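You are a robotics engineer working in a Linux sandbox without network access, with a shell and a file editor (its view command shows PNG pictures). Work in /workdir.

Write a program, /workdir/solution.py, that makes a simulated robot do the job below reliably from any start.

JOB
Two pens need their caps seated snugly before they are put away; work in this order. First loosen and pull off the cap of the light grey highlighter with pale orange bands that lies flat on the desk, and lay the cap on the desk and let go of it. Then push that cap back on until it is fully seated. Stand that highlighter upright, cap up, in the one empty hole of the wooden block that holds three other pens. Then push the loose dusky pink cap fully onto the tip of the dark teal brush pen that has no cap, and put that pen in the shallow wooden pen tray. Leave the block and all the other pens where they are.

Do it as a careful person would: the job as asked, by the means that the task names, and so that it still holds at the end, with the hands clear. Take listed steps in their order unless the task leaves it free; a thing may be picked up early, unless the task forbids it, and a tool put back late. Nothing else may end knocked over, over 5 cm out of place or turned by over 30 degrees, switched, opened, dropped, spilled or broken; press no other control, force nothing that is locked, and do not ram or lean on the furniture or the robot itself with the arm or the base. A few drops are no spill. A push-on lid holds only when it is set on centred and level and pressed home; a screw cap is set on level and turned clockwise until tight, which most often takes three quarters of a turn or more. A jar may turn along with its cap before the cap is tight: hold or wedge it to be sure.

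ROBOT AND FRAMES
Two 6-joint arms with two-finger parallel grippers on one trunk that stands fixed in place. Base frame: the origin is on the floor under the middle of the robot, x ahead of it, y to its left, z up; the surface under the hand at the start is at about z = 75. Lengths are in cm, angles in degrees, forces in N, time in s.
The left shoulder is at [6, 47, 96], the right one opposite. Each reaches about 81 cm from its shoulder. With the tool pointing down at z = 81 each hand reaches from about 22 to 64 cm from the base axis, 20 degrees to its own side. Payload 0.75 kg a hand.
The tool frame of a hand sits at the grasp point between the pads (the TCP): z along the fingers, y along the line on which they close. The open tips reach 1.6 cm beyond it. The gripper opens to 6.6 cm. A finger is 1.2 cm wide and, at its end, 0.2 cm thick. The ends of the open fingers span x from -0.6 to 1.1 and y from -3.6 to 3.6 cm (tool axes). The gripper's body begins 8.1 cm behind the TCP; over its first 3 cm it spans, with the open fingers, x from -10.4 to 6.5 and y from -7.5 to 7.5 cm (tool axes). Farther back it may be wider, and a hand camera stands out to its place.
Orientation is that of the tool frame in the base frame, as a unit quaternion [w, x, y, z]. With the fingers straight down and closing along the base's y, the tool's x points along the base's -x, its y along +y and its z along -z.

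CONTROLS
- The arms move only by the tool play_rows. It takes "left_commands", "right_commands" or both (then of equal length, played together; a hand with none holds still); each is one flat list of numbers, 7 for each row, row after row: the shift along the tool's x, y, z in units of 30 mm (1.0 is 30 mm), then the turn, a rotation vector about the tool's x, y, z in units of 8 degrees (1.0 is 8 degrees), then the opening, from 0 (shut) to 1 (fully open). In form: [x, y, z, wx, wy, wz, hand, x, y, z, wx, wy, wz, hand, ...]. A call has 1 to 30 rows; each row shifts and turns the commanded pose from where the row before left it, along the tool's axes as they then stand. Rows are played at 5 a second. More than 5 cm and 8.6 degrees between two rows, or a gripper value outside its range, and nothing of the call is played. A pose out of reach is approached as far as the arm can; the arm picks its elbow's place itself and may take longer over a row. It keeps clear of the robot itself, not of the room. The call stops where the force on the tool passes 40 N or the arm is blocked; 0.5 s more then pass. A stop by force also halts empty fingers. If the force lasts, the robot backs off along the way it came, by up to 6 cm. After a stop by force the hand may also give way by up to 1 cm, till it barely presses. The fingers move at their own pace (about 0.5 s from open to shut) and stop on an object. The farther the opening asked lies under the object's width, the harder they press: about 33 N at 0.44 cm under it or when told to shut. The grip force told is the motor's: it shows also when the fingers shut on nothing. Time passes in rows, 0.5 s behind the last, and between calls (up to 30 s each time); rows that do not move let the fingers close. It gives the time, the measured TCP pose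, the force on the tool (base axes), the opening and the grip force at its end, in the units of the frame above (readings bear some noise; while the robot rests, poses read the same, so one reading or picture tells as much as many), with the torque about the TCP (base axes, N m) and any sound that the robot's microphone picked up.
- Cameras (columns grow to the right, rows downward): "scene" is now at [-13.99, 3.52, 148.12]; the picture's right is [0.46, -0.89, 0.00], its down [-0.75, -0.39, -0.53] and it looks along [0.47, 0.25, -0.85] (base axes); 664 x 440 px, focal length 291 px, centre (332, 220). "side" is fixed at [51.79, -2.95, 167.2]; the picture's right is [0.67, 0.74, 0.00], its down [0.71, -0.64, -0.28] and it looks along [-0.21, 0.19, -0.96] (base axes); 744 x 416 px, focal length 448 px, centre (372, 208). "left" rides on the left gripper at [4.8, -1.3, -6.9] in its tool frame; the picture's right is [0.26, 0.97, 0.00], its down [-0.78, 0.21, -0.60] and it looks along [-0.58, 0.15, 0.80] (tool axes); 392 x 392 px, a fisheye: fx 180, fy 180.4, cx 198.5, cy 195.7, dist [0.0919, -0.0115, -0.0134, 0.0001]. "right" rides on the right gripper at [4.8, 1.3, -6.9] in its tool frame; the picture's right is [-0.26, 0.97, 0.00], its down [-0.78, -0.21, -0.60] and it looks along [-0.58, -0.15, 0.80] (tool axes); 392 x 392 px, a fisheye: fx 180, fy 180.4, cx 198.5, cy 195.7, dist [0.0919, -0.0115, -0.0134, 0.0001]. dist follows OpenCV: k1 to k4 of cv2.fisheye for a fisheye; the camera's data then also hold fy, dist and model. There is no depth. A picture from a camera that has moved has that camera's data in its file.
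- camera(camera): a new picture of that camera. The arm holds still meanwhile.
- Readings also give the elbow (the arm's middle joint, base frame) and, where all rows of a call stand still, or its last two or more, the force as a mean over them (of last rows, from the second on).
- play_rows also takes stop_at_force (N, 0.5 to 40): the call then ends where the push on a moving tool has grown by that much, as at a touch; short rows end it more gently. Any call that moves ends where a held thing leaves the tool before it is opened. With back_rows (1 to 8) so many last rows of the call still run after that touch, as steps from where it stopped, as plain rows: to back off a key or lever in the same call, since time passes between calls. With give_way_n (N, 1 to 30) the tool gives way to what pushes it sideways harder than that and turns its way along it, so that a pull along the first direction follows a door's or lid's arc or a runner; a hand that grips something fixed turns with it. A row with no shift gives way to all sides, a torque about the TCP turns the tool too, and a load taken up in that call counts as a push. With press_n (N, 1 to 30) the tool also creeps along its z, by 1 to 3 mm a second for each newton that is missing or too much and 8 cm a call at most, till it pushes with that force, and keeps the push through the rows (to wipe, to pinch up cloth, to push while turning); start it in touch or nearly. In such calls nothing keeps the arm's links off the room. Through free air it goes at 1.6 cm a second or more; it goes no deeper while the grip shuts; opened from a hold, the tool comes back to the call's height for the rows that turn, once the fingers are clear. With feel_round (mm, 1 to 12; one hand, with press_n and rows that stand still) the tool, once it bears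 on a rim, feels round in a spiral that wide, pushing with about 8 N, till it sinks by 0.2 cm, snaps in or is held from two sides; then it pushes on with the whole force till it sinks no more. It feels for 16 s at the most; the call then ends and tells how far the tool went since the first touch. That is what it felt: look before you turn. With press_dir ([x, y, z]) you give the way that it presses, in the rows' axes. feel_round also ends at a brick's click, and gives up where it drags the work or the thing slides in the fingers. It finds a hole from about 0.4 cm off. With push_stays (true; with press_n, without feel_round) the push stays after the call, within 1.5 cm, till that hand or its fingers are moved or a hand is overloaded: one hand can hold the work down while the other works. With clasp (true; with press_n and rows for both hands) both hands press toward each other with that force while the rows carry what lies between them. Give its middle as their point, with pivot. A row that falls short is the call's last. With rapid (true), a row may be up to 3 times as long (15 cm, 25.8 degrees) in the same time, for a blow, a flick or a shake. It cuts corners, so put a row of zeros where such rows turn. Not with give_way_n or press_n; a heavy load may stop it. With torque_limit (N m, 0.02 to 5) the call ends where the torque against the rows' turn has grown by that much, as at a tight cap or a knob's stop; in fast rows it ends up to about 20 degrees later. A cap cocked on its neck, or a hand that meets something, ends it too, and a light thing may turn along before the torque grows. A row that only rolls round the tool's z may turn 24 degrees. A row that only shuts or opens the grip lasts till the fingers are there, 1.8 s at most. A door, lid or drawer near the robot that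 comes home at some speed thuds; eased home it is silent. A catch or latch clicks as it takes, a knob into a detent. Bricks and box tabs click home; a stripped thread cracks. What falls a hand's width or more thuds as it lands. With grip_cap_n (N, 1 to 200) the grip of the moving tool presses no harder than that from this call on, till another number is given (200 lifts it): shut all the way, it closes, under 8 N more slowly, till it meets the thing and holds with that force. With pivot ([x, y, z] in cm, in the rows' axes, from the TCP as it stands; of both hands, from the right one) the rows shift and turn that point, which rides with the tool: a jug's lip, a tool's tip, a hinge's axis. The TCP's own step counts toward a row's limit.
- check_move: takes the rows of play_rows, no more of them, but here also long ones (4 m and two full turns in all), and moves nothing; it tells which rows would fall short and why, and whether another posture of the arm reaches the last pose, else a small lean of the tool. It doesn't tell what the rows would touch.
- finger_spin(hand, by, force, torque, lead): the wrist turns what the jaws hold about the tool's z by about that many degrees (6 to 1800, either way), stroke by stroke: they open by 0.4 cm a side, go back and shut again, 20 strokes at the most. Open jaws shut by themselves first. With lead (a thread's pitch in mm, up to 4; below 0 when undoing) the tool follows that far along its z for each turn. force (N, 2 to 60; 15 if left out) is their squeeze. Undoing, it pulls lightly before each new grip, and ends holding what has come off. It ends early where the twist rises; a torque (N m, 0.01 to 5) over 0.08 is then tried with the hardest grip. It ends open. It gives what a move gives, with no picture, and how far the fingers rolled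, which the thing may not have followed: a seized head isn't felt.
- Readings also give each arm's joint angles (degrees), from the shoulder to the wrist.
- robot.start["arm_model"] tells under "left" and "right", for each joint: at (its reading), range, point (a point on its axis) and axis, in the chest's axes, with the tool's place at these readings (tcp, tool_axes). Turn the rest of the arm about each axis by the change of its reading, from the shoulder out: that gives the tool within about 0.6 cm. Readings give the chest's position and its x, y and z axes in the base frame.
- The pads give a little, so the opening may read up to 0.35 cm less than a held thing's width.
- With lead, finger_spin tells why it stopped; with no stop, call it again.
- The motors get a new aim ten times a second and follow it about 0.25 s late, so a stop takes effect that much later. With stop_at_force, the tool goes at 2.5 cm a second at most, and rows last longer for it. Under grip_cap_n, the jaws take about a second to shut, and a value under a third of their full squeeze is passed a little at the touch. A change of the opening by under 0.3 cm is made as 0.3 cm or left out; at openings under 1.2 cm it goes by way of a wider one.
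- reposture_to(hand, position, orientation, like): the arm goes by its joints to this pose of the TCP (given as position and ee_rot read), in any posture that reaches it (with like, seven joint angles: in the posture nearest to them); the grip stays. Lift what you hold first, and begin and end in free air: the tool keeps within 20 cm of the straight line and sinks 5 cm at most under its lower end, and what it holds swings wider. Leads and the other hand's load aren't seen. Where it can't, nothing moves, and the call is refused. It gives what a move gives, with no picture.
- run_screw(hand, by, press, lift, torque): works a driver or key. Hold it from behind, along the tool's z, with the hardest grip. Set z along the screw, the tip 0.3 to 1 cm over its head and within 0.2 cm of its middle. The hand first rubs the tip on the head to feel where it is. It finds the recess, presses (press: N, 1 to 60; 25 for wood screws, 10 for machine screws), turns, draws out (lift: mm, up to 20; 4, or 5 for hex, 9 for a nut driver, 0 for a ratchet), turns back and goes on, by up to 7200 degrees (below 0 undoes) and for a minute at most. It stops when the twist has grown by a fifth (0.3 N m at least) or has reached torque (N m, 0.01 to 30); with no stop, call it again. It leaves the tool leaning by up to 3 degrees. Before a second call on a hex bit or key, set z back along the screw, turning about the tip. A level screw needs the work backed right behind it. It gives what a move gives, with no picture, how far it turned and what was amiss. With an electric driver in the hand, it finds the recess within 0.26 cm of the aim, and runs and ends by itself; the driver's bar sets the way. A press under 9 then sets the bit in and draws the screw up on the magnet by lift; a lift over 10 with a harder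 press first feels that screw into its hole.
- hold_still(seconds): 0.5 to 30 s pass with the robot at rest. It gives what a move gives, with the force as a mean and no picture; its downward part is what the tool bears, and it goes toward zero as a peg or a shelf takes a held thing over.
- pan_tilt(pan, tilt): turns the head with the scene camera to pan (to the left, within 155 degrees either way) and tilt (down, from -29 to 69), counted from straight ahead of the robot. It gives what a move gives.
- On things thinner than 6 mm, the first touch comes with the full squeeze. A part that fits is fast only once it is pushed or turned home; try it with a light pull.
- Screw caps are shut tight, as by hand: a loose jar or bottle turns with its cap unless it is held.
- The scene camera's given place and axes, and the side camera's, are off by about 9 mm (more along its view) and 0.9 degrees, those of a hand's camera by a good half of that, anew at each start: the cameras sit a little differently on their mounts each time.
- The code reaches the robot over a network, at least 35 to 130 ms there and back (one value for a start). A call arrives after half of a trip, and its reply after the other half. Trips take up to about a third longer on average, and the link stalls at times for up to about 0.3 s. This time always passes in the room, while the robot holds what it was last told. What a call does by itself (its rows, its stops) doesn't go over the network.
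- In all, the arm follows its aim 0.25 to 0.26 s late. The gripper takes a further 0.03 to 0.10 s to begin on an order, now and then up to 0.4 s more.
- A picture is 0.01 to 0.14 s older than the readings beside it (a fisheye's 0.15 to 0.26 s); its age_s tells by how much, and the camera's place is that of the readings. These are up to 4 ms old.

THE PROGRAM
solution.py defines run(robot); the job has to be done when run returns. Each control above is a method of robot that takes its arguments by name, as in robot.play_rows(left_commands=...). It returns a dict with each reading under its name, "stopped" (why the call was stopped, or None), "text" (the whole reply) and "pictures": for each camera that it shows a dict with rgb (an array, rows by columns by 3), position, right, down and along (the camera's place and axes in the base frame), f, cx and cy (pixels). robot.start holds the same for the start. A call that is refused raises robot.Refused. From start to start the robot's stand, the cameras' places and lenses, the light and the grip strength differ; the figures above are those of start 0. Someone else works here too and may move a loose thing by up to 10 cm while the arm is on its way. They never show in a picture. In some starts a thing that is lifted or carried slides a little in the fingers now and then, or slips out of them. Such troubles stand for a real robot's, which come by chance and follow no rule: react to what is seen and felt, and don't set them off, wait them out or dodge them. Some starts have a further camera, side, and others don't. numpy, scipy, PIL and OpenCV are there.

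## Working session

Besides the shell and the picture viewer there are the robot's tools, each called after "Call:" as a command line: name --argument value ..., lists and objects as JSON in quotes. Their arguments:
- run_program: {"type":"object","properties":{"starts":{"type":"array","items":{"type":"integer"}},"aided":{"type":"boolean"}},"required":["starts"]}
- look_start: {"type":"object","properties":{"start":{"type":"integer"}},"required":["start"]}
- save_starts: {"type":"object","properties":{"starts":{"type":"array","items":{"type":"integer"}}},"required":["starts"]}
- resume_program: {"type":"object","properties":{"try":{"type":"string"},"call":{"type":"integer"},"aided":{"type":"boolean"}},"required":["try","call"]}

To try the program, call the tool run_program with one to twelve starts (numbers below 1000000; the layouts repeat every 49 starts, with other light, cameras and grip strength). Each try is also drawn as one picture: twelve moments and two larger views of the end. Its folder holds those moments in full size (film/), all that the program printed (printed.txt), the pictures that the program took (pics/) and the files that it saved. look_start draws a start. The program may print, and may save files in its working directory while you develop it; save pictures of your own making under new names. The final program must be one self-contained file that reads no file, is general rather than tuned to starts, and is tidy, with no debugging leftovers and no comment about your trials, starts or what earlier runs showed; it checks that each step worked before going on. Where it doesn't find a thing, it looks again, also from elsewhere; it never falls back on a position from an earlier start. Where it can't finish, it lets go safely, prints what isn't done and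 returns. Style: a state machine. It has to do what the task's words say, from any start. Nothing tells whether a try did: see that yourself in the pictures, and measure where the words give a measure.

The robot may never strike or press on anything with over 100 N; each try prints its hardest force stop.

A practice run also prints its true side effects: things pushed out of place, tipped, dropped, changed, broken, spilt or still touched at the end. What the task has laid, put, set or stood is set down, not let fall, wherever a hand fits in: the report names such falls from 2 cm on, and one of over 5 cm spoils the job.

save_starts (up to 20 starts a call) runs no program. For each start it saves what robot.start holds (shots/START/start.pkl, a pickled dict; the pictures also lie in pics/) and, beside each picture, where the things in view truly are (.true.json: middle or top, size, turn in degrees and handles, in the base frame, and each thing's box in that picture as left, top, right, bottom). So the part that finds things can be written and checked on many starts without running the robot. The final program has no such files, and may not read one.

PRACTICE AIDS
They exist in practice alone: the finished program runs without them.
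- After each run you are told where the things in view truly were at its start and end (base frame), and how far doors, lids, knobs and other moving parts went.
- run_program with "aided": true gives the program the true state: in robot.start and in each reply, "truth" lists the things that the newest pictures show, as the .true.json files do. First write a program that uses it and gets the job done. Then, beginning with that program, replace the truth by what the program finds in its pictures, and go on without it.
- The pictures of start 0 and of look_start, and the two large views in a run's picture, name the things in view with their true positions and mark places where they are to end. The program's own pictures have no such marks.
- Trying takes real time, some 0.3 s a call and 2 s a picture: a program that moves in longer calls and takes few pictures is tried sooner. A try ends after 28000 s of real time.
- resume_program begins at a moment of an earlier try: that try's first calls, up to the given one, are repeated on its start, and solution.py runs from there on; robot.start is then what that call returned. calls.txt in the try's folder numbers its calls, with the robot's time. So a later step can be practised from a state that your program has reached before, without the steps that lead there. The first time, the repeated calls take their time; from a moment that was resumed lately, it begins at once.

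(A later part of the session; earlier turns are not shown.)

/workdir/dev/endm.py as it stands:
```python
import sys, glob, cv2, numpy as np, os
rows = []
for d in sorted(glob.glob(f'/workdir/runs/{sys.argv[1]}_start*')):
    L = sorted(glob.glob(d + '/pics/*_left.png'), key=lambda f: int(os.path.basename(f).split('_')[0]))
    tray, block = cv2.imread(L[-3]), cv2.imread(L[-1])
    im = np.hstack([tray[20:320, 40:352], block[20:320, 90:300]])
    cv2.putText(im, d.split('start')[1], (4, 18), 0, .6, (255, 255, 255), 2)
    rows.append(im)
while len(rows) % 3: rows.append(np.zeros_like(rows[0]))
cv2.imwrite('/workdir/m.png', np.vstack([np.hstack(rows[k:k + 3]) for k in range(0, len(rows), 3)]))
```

Call:
run_program --starts '[428299,591713,314497,852231,558447,892455,342416,507934,814085,965111,491707,937268]'

```text
start 428299: the program ran to its end; ended at 714 s after 325 calls; force stops 0; side effects: none; picture: runs/051_start428299/film.png
truly, at the start (base frame, cm): apricot highlighter middle [54.2, -8.0, 75.6], turned -90.0 degrees; marker stand's hole top [52.0, -0.9, 75.4], turned -90.0 degrees; rose brush pen middle [54.0, 18.0, 75.5], turned -90.0 degrees; pen tray top [33.0, 21.0, 75.5], turned -90.0 degrees; black fineliner cap middle [51.9, 6.9, 87.2], turned 0.0 degrees; brick pen cap middle [40.0, 19.3, 76.1], turned -90.0 degrees; sepia fineliner cap middle [51.9, 4.3, 87.2], turned 0.0 degrees; mist pen cap middle [40.2, 21.3, 76.1], turned -90.0 degrees; cocoa pen cap middle [40.1, 23.4, 76.1], turned -90.0 degrees; brick brush pen middle [32.5, 19.3, 76.0], turned -90.0 degrees; sky pen cap middle [40.0, 25.4, 76.1], turned -90.0 degrees; mist brush pen middle [32.7, 21.3, 76.0], turned -90.0 degrees; cocoa brush pen middle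 [32.6, 23.4, 76.0], turned -90.0 degrees; pen tray middle [33.0, 21.0, 75.8], turned -90.0 degrees; plum pen cap middle [40.2, 27.5, 76.1], turned -90.0 degrees; sky brush pen middle [32.5, 25.4, 76.0], turned -90.0 degrees
truly, at the end (base frame, cm): apricot highlighter middle [52.0, -1.0, 81.6], turned -48.0 degrees; marker stand's hole top [51.9, -1.0, 75.4], turned -90.0 degrees; rose brush pen middle [32.6, 13.1, 76.1], turned 108.0 degrees; pen tray top [33.0, 21.0, 75.5], turned -90.0 degrees; moss brush pen middle [32.5, 31.6, 76.0], turned -90.0 degrees; coral brush pen middle [32.6, 29.5, 76.0], turned -90.0 degrees; moss pen cap middle [40.0, 31.6, 76.1], turned -90.0 degrees; plum brush pen middle [32.7, 27.5, 76.0], turned -90.0 degrees; coral pen cap middle [40.1, 29.5, 76.1], turned -90.0 degrees; sky brush pen middle [32.5, 25.4, 76.0], turned -90.0 degrees; plum pen cap middle [40.2, 27.5, 76.1], turned -90.0 degrees; cocoa brush pen middle [32.6, 23.4, 76.0], turned -90.0 degrees; sky pen cap middle [40.0, 25.4, 76.1], turned -90.0 degrees; eraser middle [25.0, -23.0, 75.6], turned -90.0 degrees; mist brush pen middle [32.7, 21.3, 76.0], turned -90.0 degrees; cocoa pen cap middle [40.1, 23.4, 76.1], turned -90.0 degrees
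truly, parts that move: print key slides from 0 (shut) to 2 (open) mm: -0 at the start, -0 to -0 on the way, -0 at the end; label printer's power key slides from 0 (shut) to 2 (open) mm: -0 at the start, -0 to -0 on the way, -0 at the end; cassette flap turns from 0 (shut) to 110 (open) degrees: -0 at the start, -0 to -0 on the way, -0 at the end

start 591713: the program ran to its end; ended at 712 s after 328 calls; force stops 0; side effects: none; picture: runs/051_start591713/film.png
truly, at the start (base frame, cm): apricot highlighter middle [54.2, -8.0, 75.6], turned -90.0 degrees; marker stand's hole top [52.0, -0.9, 75.4], turned -90.0 degrees; rose brush pen middle [54.1, 18.0, 75.5], turned -90.0 degrees; pen tray top [33.0, 21.0, 75.5], turned -90.0 degrees; coral pen cap middle [40.1, 29.5, 76.1], turned -90.0 degrees; moss pen cap middle [40.0, 31.6, 76.1], turned -90.0 degrees; plum pen cap middle [40.2, 27.5, 76.1], turned -90.0 degrees; sky pen cap middle [40.0, 25.4, 76.1], turned -90.0 degrees; cocoa pen cap middle [40.1, 23.4, 76.1], turned -90.0 degrees; mist pen cap middle [40.2, 21.3, 76.1], turned -90.0 degrees; brick pen cap middle [40.0, 19.3, 76.1], turned -90.0 degrees; black fineliner cap middle [51.9, 6.9, 87.2], turned 0.0 degrees; bookmark ribbon middle [51.9, 41.1, 75.1], its own corners [[55.2, 41.6, 75.6], [55.0, 42.4, 75.6], [48.6, 40.6, 75.0], [48.9, 39.8, 75.0]], 100% lying open; coral brush pen middle [32.6, 29.5, 76.0], turned -90.0 degrees; moss brush pen middle [32.5, 31.6, 76.0], turned -90.0 degrees; plum brush pen middle [32.7, 27.5, 76.0], turned -90.0 degrees
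truly, at the end (base frame, cm): apricot highlighter middle [52.2, -0.7, 81.6], turned -74.0 degrees; marker stand's hole top [52.1, -0.7, 75.4], turned -89.0 degrees; rose brush pen middle [33.6, 13.3, 76.1], turned -72.0 degrees; pen tray top [33.0, 21.0, 75.5], turned -90.0 degrees; moss brush pen middle [32.5, 31.6, 76.0], turned -90.0 degrees; coral brush pen middle [32.6, 29.5, 76.0], turned -90.0 degrees; moss pen cap middle [40.0, 31.6, 76.1], turned -90.0 degrees; plum brush pen middle [32.7, 27.5, 76.0], turned -90.0 degrees; coral pen cap middle [40.1, 29.5, 76.1], turned -90.0 degrees; sky brush pen middle [32.5, 25.4, 76.0], turned -90.0 degrees; plum pen cap middle [40.2, 27.5, 76.1], turned -90.0 degrees; cocoa brush pen middle [32.6, 23.4, 76.0], turned -90.0 degrees; sky pen cap middle [40.0, 25.4, 76.1], turned -90.0 degrees; eraser middle [25.0, -23.0, 75.6], turned -90.0 degrees; mist brush pen middle [32.7, 21.3, 76.0], turned -90.0 degrees; cocoa pen cap middle [40.1, 23.4, 76.1], turned -90.0 degrees
truly, parts that move: print key slides from 0 (shut) to 2 (open) mm: -0 at the start, -0 to -0 on the way, -0 at the end; label printer's power key slides from 0 (shut) to 2 (open) mm: -0 at the start, -0 to -0 on the way, -0 at the end; cassette flap turns from 0 (shut) to 110 (open) degrees: -0 at the start, -0 to -0 on the way, -0 at the end; binder clip lever turns from 0 (shut) to 68 (open) degrees: 31.4 at the start, 31.4 to 31.4 on the way, 31.4 at the end

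start 314497: the program ran to its end; ended at 695 s after 334 calls; force stops 0; side effects: none; picture: runs/051_start314497/film.png
truly, at the start (base frame, cm): apricot highlighter middle [54.2, -3.0, 75.6], turned -90.0 degrees; marker stand's hole top [52.0, 4.1, 75.4], turned -90.0 degrees; rose brush pen middle [54.0, 23.0, 75.5], turned -90.0 degrees; pen tray top [33.0, 26.0, 75.5], turned -90.0 degrees; plum brush pen middle [32.7, 32.5, 76.0], turned -90.0 degrees; plum pen cap middle [40.2, 32.5, 76.1], turned -90.0 degrees; sky pen cap middle [40.0, 30.4, 76.1], turned -90.0 degrees; coral brush pen middle [32.6, 34.5, 76.0], turned -90.0 degrees; coral pen cap middle [40.1, 34.5, 76.1], turned -90.0 degrees; sky brush pen middle [32.5, 30.4, 76.0], turned -90.0 degrees; moss pen cap middle [40.0, 36.6, 76.1], turned -90.0 degrees; cocoa brush pen middle [32.6, 28.4, 76.0], turned -90.0 degrees; cocoa pen cap middle [40.1, 28.4, 76.1], turned -90.0 degrees; moss brush pen middle [32.5, 36.6, 76.0], turned -90.0 degrees; mist brush pen middle [32.7, 26.3, 76.0], turned -90.0 degrees; mist pen cap middle [40.2, 26.3, 76.1], turned -90.0 degrees
truly, at the end (base frame, cm): apricot highlighter middle [52.0, 4.1, 81.6], turned -43.0 degrees; marker stand's hole top [51.9, 4.0, 75.4], turned -90.0 degrees; rose brush pen middle [33.5, 18.2, 76.1], turned -108.0 degrees; pen tray top [33.0, 26.0, 75.5], turned -90.0 degrees; moss brush pen middle [32.5, 36.6, 76.0], turned -90.0 degrees; coral brush pen middle [32.6, 34.5, 76.0], turned -90.0 degrees; plum brush pen middle [32.7, 32.5, 76.0], turned -90.0 degrees; moss pen cap middle [40.0, 36.6, 76.1], turned -90.0 degrees; sky brush pen middle [32.5, 30.4, 76.0], turned -90.0 degrees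; coral pen cap middle [40.1, 34.5, 76.1], turned -90.0 degrees; cocoa brush pen middle [32.6, 28.4, 76.0], turned -90.0 degrees; plum pen cap middle [40.2, 32.5, 76.1], turned -90.0 degrees; sky pen cap middle [40.0, 30.4, 76.1], turned -90.0 degrees; mist brush pen middle [32.7, 26.3, 76.0], turned -90.0 degrees; cocoa pen cap middle [40.1, 28.4, 76.1], turned -90.0 degrees; pen tray middle [33.0, 26.0, 75.8], turned -90.0 degrees
truly, parts that move: print key slides from 0 (shut) to 2 (open) mm: -0 at the start, -0 to -0 on the way, -0 at the end; label printer's power key slides from 0 (shut) to 2 (open) mm: -0 at the start, -0 to -0 on the way, -0 at the end; cassette flap turns from 0 (shut) to 110 (open) degrees: -0 at the start, -0 to -0 on the way, -0 at the end

start 852231: the program ran to its end; ended at 684 s after 319 calls; force stops 0; side effects: none; picture: runs/051_start852231/film.png
truly, at the start (base frame, cm): apricot highlighter middle [54.2, -8.0, 75.6], turned -90.0 degrees; marker stand's hole top [52.0, -0.9, 75.4], turned -90.0 degrees; rose brush pen middle [54.1, 18.0, 75.5], turned -90.0 degrees; pen tray top [33.0, 21.0, 75.5], turned -90.0 degrees; blush highlighter cap middle [51.9, 1.7, 87.2], turned 0.0 degrees; sepia fineliner cap middle [51.9, 4.3, 87.2], turned 0.0 degrees; black fineliner cap middle [51.9, 6.9, 87.2], turned 0.0 degrees; rose pen cap middle [35.6, 2.0, 75.6], turned -90.0 degrees; blush highlighter middle [52.0, 1.7, 81.6], turned 0.0 degrees; brick brush pen middle [32.5, 19.3, 76.0], turned -90.0 degrees; sepia fineliner middle [52.0, 4.3, 81.6], turned 0.0 degrees; mist brush pen middle [32.7, 21.3, 76.0], turned -90.0 degrees; cocoa brush pen middle [32.6, 23.4, 76.0], turned -90.0 degrees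; pen tray middle [33.0, 21.0, 75.8], turned -90.0 degrees; black fineliner middle [52.0, 6.9, 81.6], turned 0.0 degrees; brick pen cap middle [40.0, 19.3, 76.1], turned -90.0 degrees
truly, at the end (base frame, cm): apricot highlighter middle [52.3, -0.8, 81.6], turned 3.0 degrees; marker stand's hole top [52.3, -0.7, 75.4], turned -88.0 degrees; rose brush pen middle [33.6, 13.8, 76.1], turned -71.0 degrees; pen tray top [33.0, 21.0, 75.5], turned -90.0 degrees; moss brush pen middle [32.5, 31.6, 76.0], turned -90.0 degrees; coral brush pen middle [32.6, 29.5, 76.0], turned -90.0 degrees; moss pen cap middle [40.0, 31.6, 76.1], turned -90.0 degrees; plum brush pen middle [32.7, 27.5, 76.0], turned -90.0 degrees; coral pen cap middle [40.1, 29.5, 76.1], turned -90.0 degrees; sky brush pen middle [32.5, 25.4, 76.0], turned -90.0 degrees; plum pen cap middle [40.2, 27.5, 76.1], turned -90.0 degrees; cocoa brush pen middle [32.6, 23.4, 76.0], turned -90.0 degrees; sky pen cap middle [40.0, 25.4, 76.1], turned -90.0 degrees; mist brush pen middle [32.7, 21.3, 76.0], turned -90.0 degrees; eraser middle [25.0, -23.0, 75.6], turned -90.0 degrees; cocoa pen cap middle [40.1, 23.4, 76.1], turned -90.0 degrees
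truly, parts that move: print key slides from 0 (shut) to 2 (open) mm: -0 at the start, -0 to -0 on the way, -0 at the end; label printer's power key slides from 0 (shut) to 2 (open) mm: -0 at the start, -0 to -0 on the way, -0 at the end; cassette flap turns from 0 (shut) to 110 (open) degrees: -0 at the start, -0 to -0 on the way, -0 at the end

start 558447: the program ran to its end; ended at 665 s after 323 calls; force stops 0; side effects: none; picture: runs/051_start558447/film.png
truly, at the start (base frame, cm): apricot highlighter middle [54.2, -8.0, 75.6], turned -90.0 degrees; marker stand's hole top [52.0, -0.9, 75.4], turned -90.0 degrees; rose brush pen middle [54.1, 18.0, 75.5], turned -90.0 degrees; pen tray top [33.0, 21.0, 75.5], turned -90.0 degrees; black fineliner cap middle [51.9, 6.9, 87.2], turned 0.0 degrees; sepia fineliner cap middle [51.9, 4.3, 87.2], turned 0.0 degrees; brick brush pen middle [32.5, 19.3, 76.0], turned -90.0 degrees; blush highlighter cap middle [51.9, 1.7, 87.2], turned 0.0 degrees; mist brush pen middle [32.7, 21.3, 76.0], turned -90.0 degrees; cocoa brush pen middle [32.6, 23.4, 76.0], turned -90.0 degrees; pen tray middle [33.0, 21.0, 75.8], turned -90.0 degrees; brick pen cap middle [40.0, 19.3, 76.1], turned -90.0 degrees; mist pen cap middle [40.2, 21.3, 76.1], turned -90.0 degrees; sky brush pen middle [32.5, 25.4, 76.0], turned -90.0 degrees; cocoa pen cap middle [40.1, 23.4, 76.1], turned -90.0 degrees; plum brush pen middle [32.7, 27.5, 76.0], turned -90.0 degrees
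truly, at the end (base frame, cm): apricot highlighter middle [51.9, -1.1, 81.6], turned -44.0 degrees; marker stand's hole top [52.0, -1.0, 75.4], turned -90.0 degrees; rose brush pen middle [33.6, 13.4, 76.1], turned -72.0 degrees; pen tray top [33.0, 21.0, 75.5], turned -90.0 degrees; moss brush pen middle [32.5, 31.6, 76.0], turned -90.0 degrees; coral brush pen middle [32.6, 29.5, 76.0], turned -90.0 degrees; moss pen cap middle [40.0, 31.6, 76.1], turned -90.0 degrees; plum brush pen middle [32.7, 27.5, 76.0], turned -90.0 degrees; coral pen cap middle [40.1, 29.5, 76.1], turned -90.0 degrees; sky brush pen middle [32.5, 25.4, 76.0], turned -90.0 degrees; plum pen cap middle [40.2, 27.5, 76.1], turned -90.0 degrees; cocoa brush pen middle [32.6, 23.4, 76.0], turned -90.0 degrees; sky pen cap middle [40.0, 25.4, 76.1], turned -90.0 degrees; eraser middle [25.0, -23.0, 75.6], turned -90.0 degrees; mist brush pen middle [32.7, 21.3, 76.0], turned -90.0 degrees; cocoa pen cap middle [40.1, 23.4, 76.1], turned -90.0 degrees
truly, parts that move: print key slides from 0 (shut) to 2 (open) mm: -0 at the start, -0 to -0 on the way, -0 at the end; label printer's power key slides from 0 (shut) to 2 (open) mm: -0 at the start, -0 to -0 on the way, -0 at the end; cassette flap turns from 0 (shut) to 110 (open) degrees: -0 at the start, -0 to -0 on the way, -0 at the end

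start 892455: the program ran to its end; ended at 701 s after 304 calls; force stops 0; side effects: none; picture: runs/051_start892455/film.png
truly, at the start (base frame, cm): apricot highlighter middle [54.2, -3.0, 75.6], turned -90.0 degrees; marker stand's hole top [52.0, 4.1, 75.4], turned -90.0 degrees; rose brush pen middle [54.1, 23.0, 75.5], turned -90.0 degrees; pen tray top [33.0, 26.0, 75.5], turned -90.0 degrees; black fineliner cap middle [51.9, 11.9, 87.2], turned 0.0 degrees; blush highlighter cap middle [51.9, 6.7, 87.2], turned 0.0 degrees; sepia fineliner cap middle [51.9, 9.3, 87.2], turned 0.0 degrees; eraser middle [25.0, -18.0, 75.6], turned -90.0 degrees; brick brush pen middle [32.5, 24.3, 76.0], turned -90.0 degrees; mist brush pen middle [32.7, 26.3, 76.0], turned -90.0 degrees; brick pen cap middle [40.0, 24.3, 76.1], turned -90.0 degrees; cocoa brush pen middle [32.6, 28.4, 76.0], turned -90.0 degrees; mist pen cap middle [40.2, 26.3, 76.1], turned -90.0 degrees; pen tray middle [33.0, 26.0, 75.8], turned -90.0 degrees; cocoa pen cap middle [40.1, 28.4, 76.1], turned -90.0 degrees; sky brush pen middle [32.5, 30.4, 76.0], turned -90.0 degrees
truly, at the end (base frame, cm): apricot highlighter middle [52.1, 4.1, 81.6], turned -11.0 degrees; marker stand's hole top [52.2, 4.2, 75.4], turned -89.0 degrees; rose brush pen middle [32.5, 18.4, 76.1], turned 108.0 degrees; pen tray top [33.0, 26.0, 75.5], turned -90.0 degrees; moss brush pen middle [32.5, 36.6, 76.0], turned -90.0 degrees; coral brush pen middle [32.6, 34.5, 76.0], turned -90.0 degrees; plum brush pen middle [32.7, 32.5, 76.0], turned -90.0 degrees; moss pen cap middle [40.0, 36.6, 76.1], turned -90.0 degrees; sky brush pen middle [32.5, 30.4, 76.0], turned -90.0 degrees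; coral pen cap middle [40.1, 34.5, 76.1], turned -90.0 degrees; cocoa brush pen middle [32.6, 28.4, 76.0], turned -90.0 degrees; plum pen cap middle [40.2, 32.5, 76.1], turned -90.0 degrees; sky pen cap middle [40.0, 30.4, 76.1], turned -90.0 degrees; mist brush pen middle [32.7, 26.3, 76.0], turned -90.0 degrees; cocoa pen cap middle [40.1, 28.4, 76.1], turned -90.0 degrees; pen tray middle [33.0, 26.0, 75.8], turned -90.0 degrees
truly, parts that move: print key slides from 0 (shut) to 2 (open) mm: -0 at the start, -0 to -0 on the way, -0 at the end; label printer's power key slides from 0 (shut) to 2 (open) mm: -0 at the start, -0 to -0 on the way, -0 at the end; cassette flap turns from 0 (shut) to 110 (open) degrees: -0 at the start, -0 to -0 on the way, -0 at the end

start 342416: the program ran to its end; ended at 708 s after 335 calls; force stops 0; side effects: none; picture: runs/051_start342416/film.png
truly, at the start (base frame, cm): apricot highlighter middle [54.2, -13.0, 75.6], turned -90.0 degrees; marker stand's hole top [52.0, -5.9, 75.4], turned -90.0 degrees; rose brush pen middle [54.0, 13.0, 75.5], turned -90.0 degrees; pen tray top [33.0, 16.0, 75.5], turned -90.0 degrees; mist brush pen middle [32.7, 16.3, 76.0], turned -90.0 degrees; brick brush pen middle [32.5, 14.3, 76.0], turned -90.0 degrees; black fineliner cap middle [51.9, 1.9, 87.2], turned 0.0 degrees; cocoa brush pen middle [32.6, 18.4, 76.0], turned -90.0 degrees; sky brush pen middle [32.5, 20.4, 76.0], turned -90.0 degrees; pen tray middle [33.0, 16.0, 75.8], turned -90.0 degrees; plum brush pen middle [32.7, 22.5, 76.0], turned -90.0 degrees; brick pen cap middle [40.0, 14.3, 76.1], turned -90.0 degrees; mist pen cap middle [40.2, 16.3, 76.1], turned -90.0 degrees; cocoa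 pen cap middle [40.1, 18.4, 76.1], turned -90.0 degrees; sepia fineliner cap middle [51.9, -0.7, 87.2], turned 0.0 degrees; sky pen cap middle [40.0, 20.4, 76.1], turned -90.0 degrees
truly, at the end (base frame, cm): apricot highlighter middle [52.1, -5.9, 81.6], turned -24.0 degrees; marker stand's hole top [52.1, -5.9, 75.4], turned -90.0 degrees; rose brush pen middle [32.4, 8.6, 76.1], turned 108.0 degrees; pen tray top [33.0, 16.0, 75.5], turned -90.0 degrees; eraser middle [25.0, -28.0, 75.6], turned -90.0 degrees; moss brush pen middle [32.5, 26.6, 76.0], turned -90.0 degrees; coral brush pen middle [32.6, 24.5, 76.0], turned -90.0 degrees; moss pen cap middle [40.0, 26.6, 76.1], turned -90.0 degrees; plum brush pen middle [32.7, 22.5, 76.0], turned -90.0 degrees; coral pen cap middle [40.1, 24.5, 76.1], turned -90.0 degrees; sky brush pen middle [32.5, 20.4, 76.0], turned -90.0 degrees; plum pen cap middle [40.2, 22.5, 76.1], turned -90.0 degrees; bookmark ribbon middle [51.9, 36.1, 75.1], its own corners [[55.2, 36.6, 75.6], [55.0, 37.4, 75.6], [48.6, 35.6, 75.0], [48.9, 34.8, 75.0]], 100% lying open; cocoa brush pen middle [32.6, 18.4, 76.0], turned -90.0 degrees; sky pen cap middle [40.0, 20.4, 76.1], turned -90.0 degrees; cocoa pen cap middle [40.1, 18.4, 76.1], turned -90.0 degrees
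truly, parts that move: print key slides from 0 (shut) to 2 (open) mm: -0 at the start, -0 to -0 on the way, -0 at the end; label printer's power key slides from 0 (shut) to 2 (open) mm: -0 at the start, -0 to -0 on the way, -0 at the end; cassette flap turns from 0 (shut) to 110 (open) degrees: -0 at the start, -0 to -0 on the way, -0 at the end

start 507934: the program ran to its end; ended at 709 s after 341 calls; force stops 0; side effects: none; picture: runs/051_start507934/film.png
truly, at the start (base frame, cm): apricot highlighter middle [54.2, -3.0, 75.6], turned -90.0 degrees; marker stand's hole top [52.0, 4.1, 75.4], turned -90.0 degrees; rose brush pen middle [54.1, 23.0, 75.5], turned -90.0 degrees; pen tray top [33.0, 26.0, 75.5], turned -90.0 degrees; blush highlighter cap middle [51.9, 6.7, 87.2], turned 0.0 degrees; sepia fineliner cap middle [51.9, 9.3, 87.2], turned 0.0 degrees; black fineliner cap middle [51.9, 11.9, 87.2], turned 0.0 degrees; coral pen cap middle [40.1, 34.5, 76.1], turned -90.0 degrees; plum pen cap middle [40.2, 32.5, 76.1], turned -90.0 degrees; moss pen cap middle [40.0, 36.6, 76.1], turned -90.0 degrees; sky pen cap middle [40.0, 30.4, 76.1], turned -90.0 degrees; cocoa pen cap middle [40.1, 28.4, 76.1], turned -90.0 degrees; rose pen cap middle [35.6, 7.0, 75.6], turned -90.0 degrees; eraser middle [25.0, -18.0, 75.6], turned -90.0 degrees; blush highlighter middle [52.0, 6.7, 81.6], turned 0.0 degrees; mist pen cap middle [40.2, 26.3, 76.1], turned -90.0 degrees
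truly, at the end (base frame, cm): apricot highlighter middle [52.1, 4.1, 81.6], turned -11.0 degrees; marker stand's hole top [52.0, 4.1, 75.4], turned -90.0 degrees; rose brush pen middle [33.2, 18.7, 76.1], turned -71.0 degrees; pen tray top [33.0, 26.1, 75.5], turned -90.0 degrees; moss brush pen middle [32.5, 36.6, 76.0], turned -90.0 degrees; coral brush pen middle [32.6, 34.6, 76.0], turned -90.0 degrees; plum brush pen middle [32.7, 32.5, 76.0], turned -90.0 degrees; sky brush pen middle [32.5, 30.5, 76.0], turned -90.0 degrees; moss pen cap middle [40.0, 36.6, 76.1], turned -90.0 degrees; coral pen cap middle [40.1, 34.6, 76.1], turned -90.0 degrees; cocoa brush pen middle [32.6, 28.4, 76.0], turned -90.0 degrees; plum pen cap middle [40.2, 32.5, 76.1], turned -90.0 degrees; sky pen cap middle [40.0, 30.5, 76.1], turned -90.0 degrees; mist brush pen middle [32.6, 26.4, 76.0], turned -90.0 degrees; cocoa pen cap middle [40.1, 28.4, 76.1], turned -90.0 degrees; pen tray middle [33.0, 26.1, 75.8], turned -90.0 degrees
truly, parts that move: print key slides from 0 (shut) to 2 (open) mm: -0 at the start, -0 to -0 on the way, -0 at the end; label printer's power key slides from 0 (shut) to 2 (open) mm: -0 at the start, -0 to -0 on the way, -0 at the end; cassette flap turns from 0 (shut) to 110 (open) degrees: -0 at the start, -0 to -0 on the way, -0 at the end

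start 814085: the program ran to its end; ended at 717 s after 328 calls; force stops 0; side effects: none; picture: runs/051_start814085/film.png
truly, at the start (base frame, cm): apricot highlighter middle [54.2, -8.0, 75.6], turned -90.0 degrees; marker stand's hole top [52.0, -0.9, 75.4], turned -90.0 degrees; rose brush pen middle [54.1, 18.0, 75.5], turned -90.0 degrees; pen tray top [33.0, 21.0, 75.5], turned -90.0 degrees; black fineliner cap middle [51.9, 6.9, 87.2], turned 0.0 degrees; brick brush pen middle [32.5, 19.3, 76.0], turned -90.0 degrees; mist brush pen middle [32.7, 21.3, 76.0], turned -90.0 degrees; cocoa brush pen middle [32.6, 23.4, 76.0], turned -90.0 degrees; sepia fineliner cap middle [51.9, 4.3, 87.2], turned 0.0 degrees; pen tray middle [33.0, 21.0, 75.8], turned -90.0 degrees; sky brush pen middle [32.5, 25.4, 76.0], turned -90.0 degrees; brick pen cap middle [40.0, 19.3, 76.1], turned -90.0 degrees; mist pen cap middle [40.2, 21.3, 76.1], turned -90.0 degrees; plum brush pen middle [32.7, 27.5, 76.0], turned -90.0 degrees; cocoa pen cap middle [40.1, 23.4, 76.1], turned -90.0 degrees; blush highlighter cap middle [51.9, 1.7, 87.2], turned 0.0 degrees
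truly, at the end (base frame, cm): apricot highlighter middle [52.2, -1.0, 81.6], turned -67.0 degrees; marker stand's hole top [52.1, -1.0, 75.4], turned -90.0 degrees; rose brush pen middle [33.4, 14.1, 76.1], turned -68.0 degrees; pen tray top [33.0, 21.0, 75.5], turned -90.0 degrees; moss brush pen middle [32.5, 31.6, 76.0], turned -90.0 degrees; coral brush pen middle [32.6, 29.5, 76.0], turned -90.0 degrees; moss pen cap middle [40.0, 31.6, 76.1], turned -90.0 degrees; plum brush pen middle [32.7, 27.5, 76.0], turned -90.0 degrees; coral pen cap middle [40.1, 29.5, 76.1], turned -90.0 degrees; sky brush pen middle [32.5, 25.4, 76.0], turned -90.0 degrees; plum pen cap middle [40.2, 27.5, 76.1], turned -90.0 degrees; cocoa brush pen middle [32.6, 23.4, 76.0], turned -90.0 degrees; sky pen cap middle [40.0, 25.4, 76.1], turned -90.0 degrees; eraser middle [25.0, -23.0, 75.6], turned -90.0 degrees; mist brush pen middle [32.7, 21.3, 76.0], turned -90.0 degrees; cocoa pen cap middle [40.1, 23.4, 76.1], turned -90.0 degrees
truly, parts that move: print key slides from 0 (shut) to 2 (open) mm: -0 at the start, -0 to -0 on the way, -0 at the end; label printer's power key slides from 0 (shut) to 2 (open) mm: -0 at the start, -0 to -0 on the way, -0 at the end; cassette flap turns from 0 (shut) to 110 (open) degrees: -0 at the start, -0 to -0 on the way, -0 at the end

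start 965111: the program ran to its end; ended at 678 s after 329 calls; force stops 0; side effects: none; picture: runs/051_start965111/film.png
truly, at the start (base frame, cm): apricot highlighter middle [54.2, -13.0, 75.6], turned -90.0 degrees; marker stand's hole top [52.0, -5.9, 75.4], turned -90.0 degrees; rose brush pen middle [54.0, 13.0, 75.5], turned -90.0 degrees; pen tray top [33.0, 16.0, 75.5], turned -90.0 degrees; blush highlighter cap middle [51.9, -3.3, 87.2], turned 0.0 degrees; sepia fineliner cap middle [51.9, -0.7, 87.2], turned 0.0 degrees; black fineliner cap middle [51.9, 1.9, 87.2], turned 0.0 degrees; blush highlighter middle [52.0, -3.3, 81.6], turned 0.0 degrees; brick brush pen middle [32.5, 14.3, 76.0], turned -90.0 degrees; mist brush pen middle [32.7, 16.3, 76.0], turned -90.0 degrees; cocoa brush pen middle [32.6, 18.4, 76.0], turned -90.0 degrees; misspelt label middle [49.5, -24.0, 75.0], turned -66.0 degrees; sky brush pen middle [32.5, 20.4, 76.0], turned -90.0 degrees; pen tray middle [33.0, 16.0, 75.8], turned -90.0 degrees; label printer's power key middle [56.6, -23.4, 78.8], slid to -0.0 (shut 0.0, open 0.2); brick pen cap middle [40.0, 14.3, 76.1], turned -90.0 degrees
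truly, at the end (base frame, cm): apricot highlighter middle [51.7, -5.9, 81.6], turned -41.0 degrees; marker stand's hole top [51.7, -5.9, 75.4], turned -92.0 degrees; rose brush pen middle [33.6, 8.6, 76.1], turned -71.0 degrees; pen tray top [33.0, 16.0, 75.5], turned -90.0 degrees; moss brush pen middle [32.5, 26.6, 76.0], turned -90.0 degrees; eraser middle [25.0, -28.0, 75.6], turned -90.0 degrees; coral brush pen middle [32.6, 24.5, 76.0], turned -90.0 degrees; moss pen cap middle [40.0, 26.6, 76.1], turned -90.0 degrees; plum brush pen middle [32.7, 22.5, 76.0], turned -90.0 degrees; coral pen cap middle [40.1, 24.5, 76.1], turned -90.0 degrees; sky brush pen middle [32.5, 20.4, 76.0], turned -90.0 degrees; plum pen cap middle [40.2, 22.5, 76.1], turned -90.0 degrees; bookmark ribbon middle [51.9, 36.1, 75.1], its own corners [[55.2, 36.6, 75.6], [55.0, 37.4, 75.6], [48.6, 35.6, 75.0], [48.9, 34.8, 75.0]], 100% lying open; cocoa brush pen middle [32.6, 18.4, 76.0], turned -90.0 degrees; sky pen cap middle [40.0, 20.4, 76.1], turned -90.0 degrees; cocoa pen cap middle [40.1, 18.4, 76.1], turned -90.0 degrees
truly, parts that move: label printer's power key slides from 0 (shut) to 2 (open) mm: -0 at the start, -0 to -0 on the way, -0 at the end; print key slides from 0 (shut) to 2 (open) mm: -0 at the start, -0 to -0 on the way, -0 at the end; cassette flap turns from 0 (shut) to 110 (open) degrees: -0 at the start, -0 to -0 on the way, -0 at the end

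start 491707: the program ran to its end; ended at 740 s after 349 calls; force stops 0; side effects: none; picture: runs/051_start491707/film.png
truly, at the start (base frame, cm): apricot highlighter middle [54.2, -8.0, 75.6], turned -90.0 degrees; marker stand's hole top [52.0, -0.9, 75.4], turned -90.0 degrees; rose brush pen middle [54.0, 18.0, 75.5], turned -90.0 degrees; pen tray top [33.0, 21.0, 75.5], turned -90.0 degrees; black fineliner cap middle [51.9, 6.9, 87.2], turned 0.0 degrees; sepia fineliner cap middle [51.9, 4.3, 87.2], turned 0.0 degrees; mist pen cap middle [40.2, 21.3, 76.1], turned -90.0 degrees; brick pen cap middle [40.0, 19.3, 76.1], turned -90.0 degrees; cocoa pen cap middle [40.1, 23.4, 76.1], turned -90.0 degrees; mist brush pen middle [32.7, 21.3, 76.0], turned -90.0 degrees; cocoa brush pen middle [32.6, 23.4, 76.0], turned -90.0 degrees; brick brush pen middle [32.5, 19.3, 76.0], turned -90.0 degrees; sky pen cap middle [40.0, 25.4, 76.1], turned -90.0 degrees; sky brush pen middle [32.5, 25.4, 76.0], turned -90.0 degrees; pen tray middle [33.0, 21.0, 75.8], turned -90.0 degrees; plum pen cap middle [40.2, 27.5, 76.1], turned -90.0 degrees
truly, at the end (base frame, cm): apricot highlighter middle [52.4, -1.0, 81.6], turned -46.0 degrees; marker stand's hole top [52.3, -1.0, 75.4], turned -88.0 degrees; rose brush pen middle [33.5, 13.9, 76.1], turned -69.0 degrees; pen tray top [33.0, 21.0, 75.5], turned -90.0 degrees; moss brush pen middle [32.5, 31.6, 76.0], turned -90.0 degrees; coral brush pen middle [32.6, 29.5, 76.0], turned -90.0 degrees; moss pen cap middle [40.0, 31.6, 76.1], turned -90.0 degrees; plum brush pen middle [32.7, 27.5, 76.0], turned -90.0 degrees; coral pen cap middle [40.1, 29.5, 76.1], turned -90.0 degrees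; sky brush pen middle [32.5, 25.4, 76.0], turned -90.0 degrees; plum pen cap middle [40.2, 27.5, 76.1], turned -90.0 degrees; cocoa brush pen middle [32.6, 23.4, 76.0], turned -90.0 degrees; sky pen cap middle [40.0, 25.4, 76.1], turned -90.0 degrees; eraser middle [25.0, -23.0, 75.6], turned -90.0 degrees; mist brush pen middle [32.7, 21.3, 76.0], turned -90.0 degrees; cocoa pen cap middle [40.1, 23.4, 76.1], turned -90.0 degrees
truly, parts that move: print key slides from 0 (shut) to 2 (open) mm: -0 at the start, -0 to -0 on the way, -0 at the end; label printer's power key slides from 0 (shut) to 2 (open) mm: -0 at the start, -0 to -0 on the way, -0 at the end; cassette flap turns from 0 (shut) to 110 (open) degrees: -0 at the start, -0 to -0 on the way, -0 at the end

start 937268: the program ran to its end; ended at 735 s after 334 calls; force stops 0; side effects: none; picture: runs/051_start937268/film.png
truly, at the start (base frame, cm): apricot highlighter middle [54.2, -8.0, 75.6], turned -90.0 degrees; marker stand's hole top [52.0, -0.9, 75.4], turned -90.0 degrees; rose brush pen middle [54.1, 18.0, 75.5], turned -90.0 degrees; pen tray top [33.0, 21.0, 75.5], turned -90.0 degrees; blush highlighter cap middle [51.9, 1.7, 87.2], turned 0.0 degrees; sepia fineliner cap middle [51.9, 4.3, 87.2], turned 0.0 degrees; black fineliner cap middle [51.9, 6.9, 87.2], turned 0.0 degrees; rose pen cap middle [35.6, 2.0, 75.6], turned -90.0 degrees; blush highlighter middle [52.0, 1.7, 81.6], turned 0.0 degrees; sepia fineliner middle [52.0, 4.3, 81.6], turned 0.0 degrees; brick brush pen middle [32.5, 19.3, 76.0], turned -90.0 degrees; mist brush pen middle [32.7, 21.3, 76.0], turned -90.0 degrees; cocoa brush pen middle [32.6, 23.4, 76.0], turned -90.0 degrees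; pen tray middle [33.0, 21.0, 75.8], turned -90.0 degrees; black fineliner middle [52.0, 6.9, 81.6], turned 0.0 degrees; eraser middle [25.0, -23.0, 75.6], turned -90.0 degrees
truly, at the end (base frame, cm): apricot highlighter middle [52.3, -0.8, 81.6], turned -32.0 degrees; marker stand's hole top [52.2, -0.8, 75.4], turned -89.0 degrees; rose brush pen middle [32.7, 13.1, 76.0], turned 108.0 degrees; pen tray top [33.0, 21.0, 75.5], turned -90.0 degrees; moss brush pen middle [32.5, 31.6, 76.0], turned -90.0 degrees; coral brush pen middle [32.6, 29.5, 76.0], turned -90.0 degrees; moss pen cap middle [40.0, 31.6, 76.1], turned -90.0 degrees; plum brush pen middle [32.7, 27.5, 76.0], turned -90.0 degrees; coral pen cap middle [40.1, 29.5, 76.1], turned -90.0 degrees; sky brush pen middle [32.5, 25.4, 76.0], turned -90.0 degrees; plum pen cap middle [40.2, 27.5, 76.1], turned -90.0 degrees; cocoa brush pen middle [32.6, 23.4, 76.0], turned -90.0 degrees; sky pen cap middle [40.0, 25.4, 76.1], turned -90.0 degrees; eraser middle [25.0, -23.0, 75.6], turned -90.0 degrees; mist brush pen middle [32.7, 21.3, 76.0], turned -90.0 degrees; cocoa pen cap middle [40.1, 23.4, 76.1], turned -90.0 degrees
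truly, parts that move: print key slides from 0 (shut) to 2 (open) mm: -0 at the start, -0 to -0 on the way, -0 at the end; label printer's power key slides from 0 (shut) to 2 (open) mm: -0 at the start, -0 to -0 on the way, -0 at the end; cassette flap turns from 0 (shut) to 110 (open) degrees: -0 at the start, -0 to -0 on the way, -0 at the end
```

```bash
cd /workdir/dev; export OMP_NUM_THREADS=1; python endm.py 051; cat /workdir/runs/051_*/printed.txt | wc -c
```

```text
0
```

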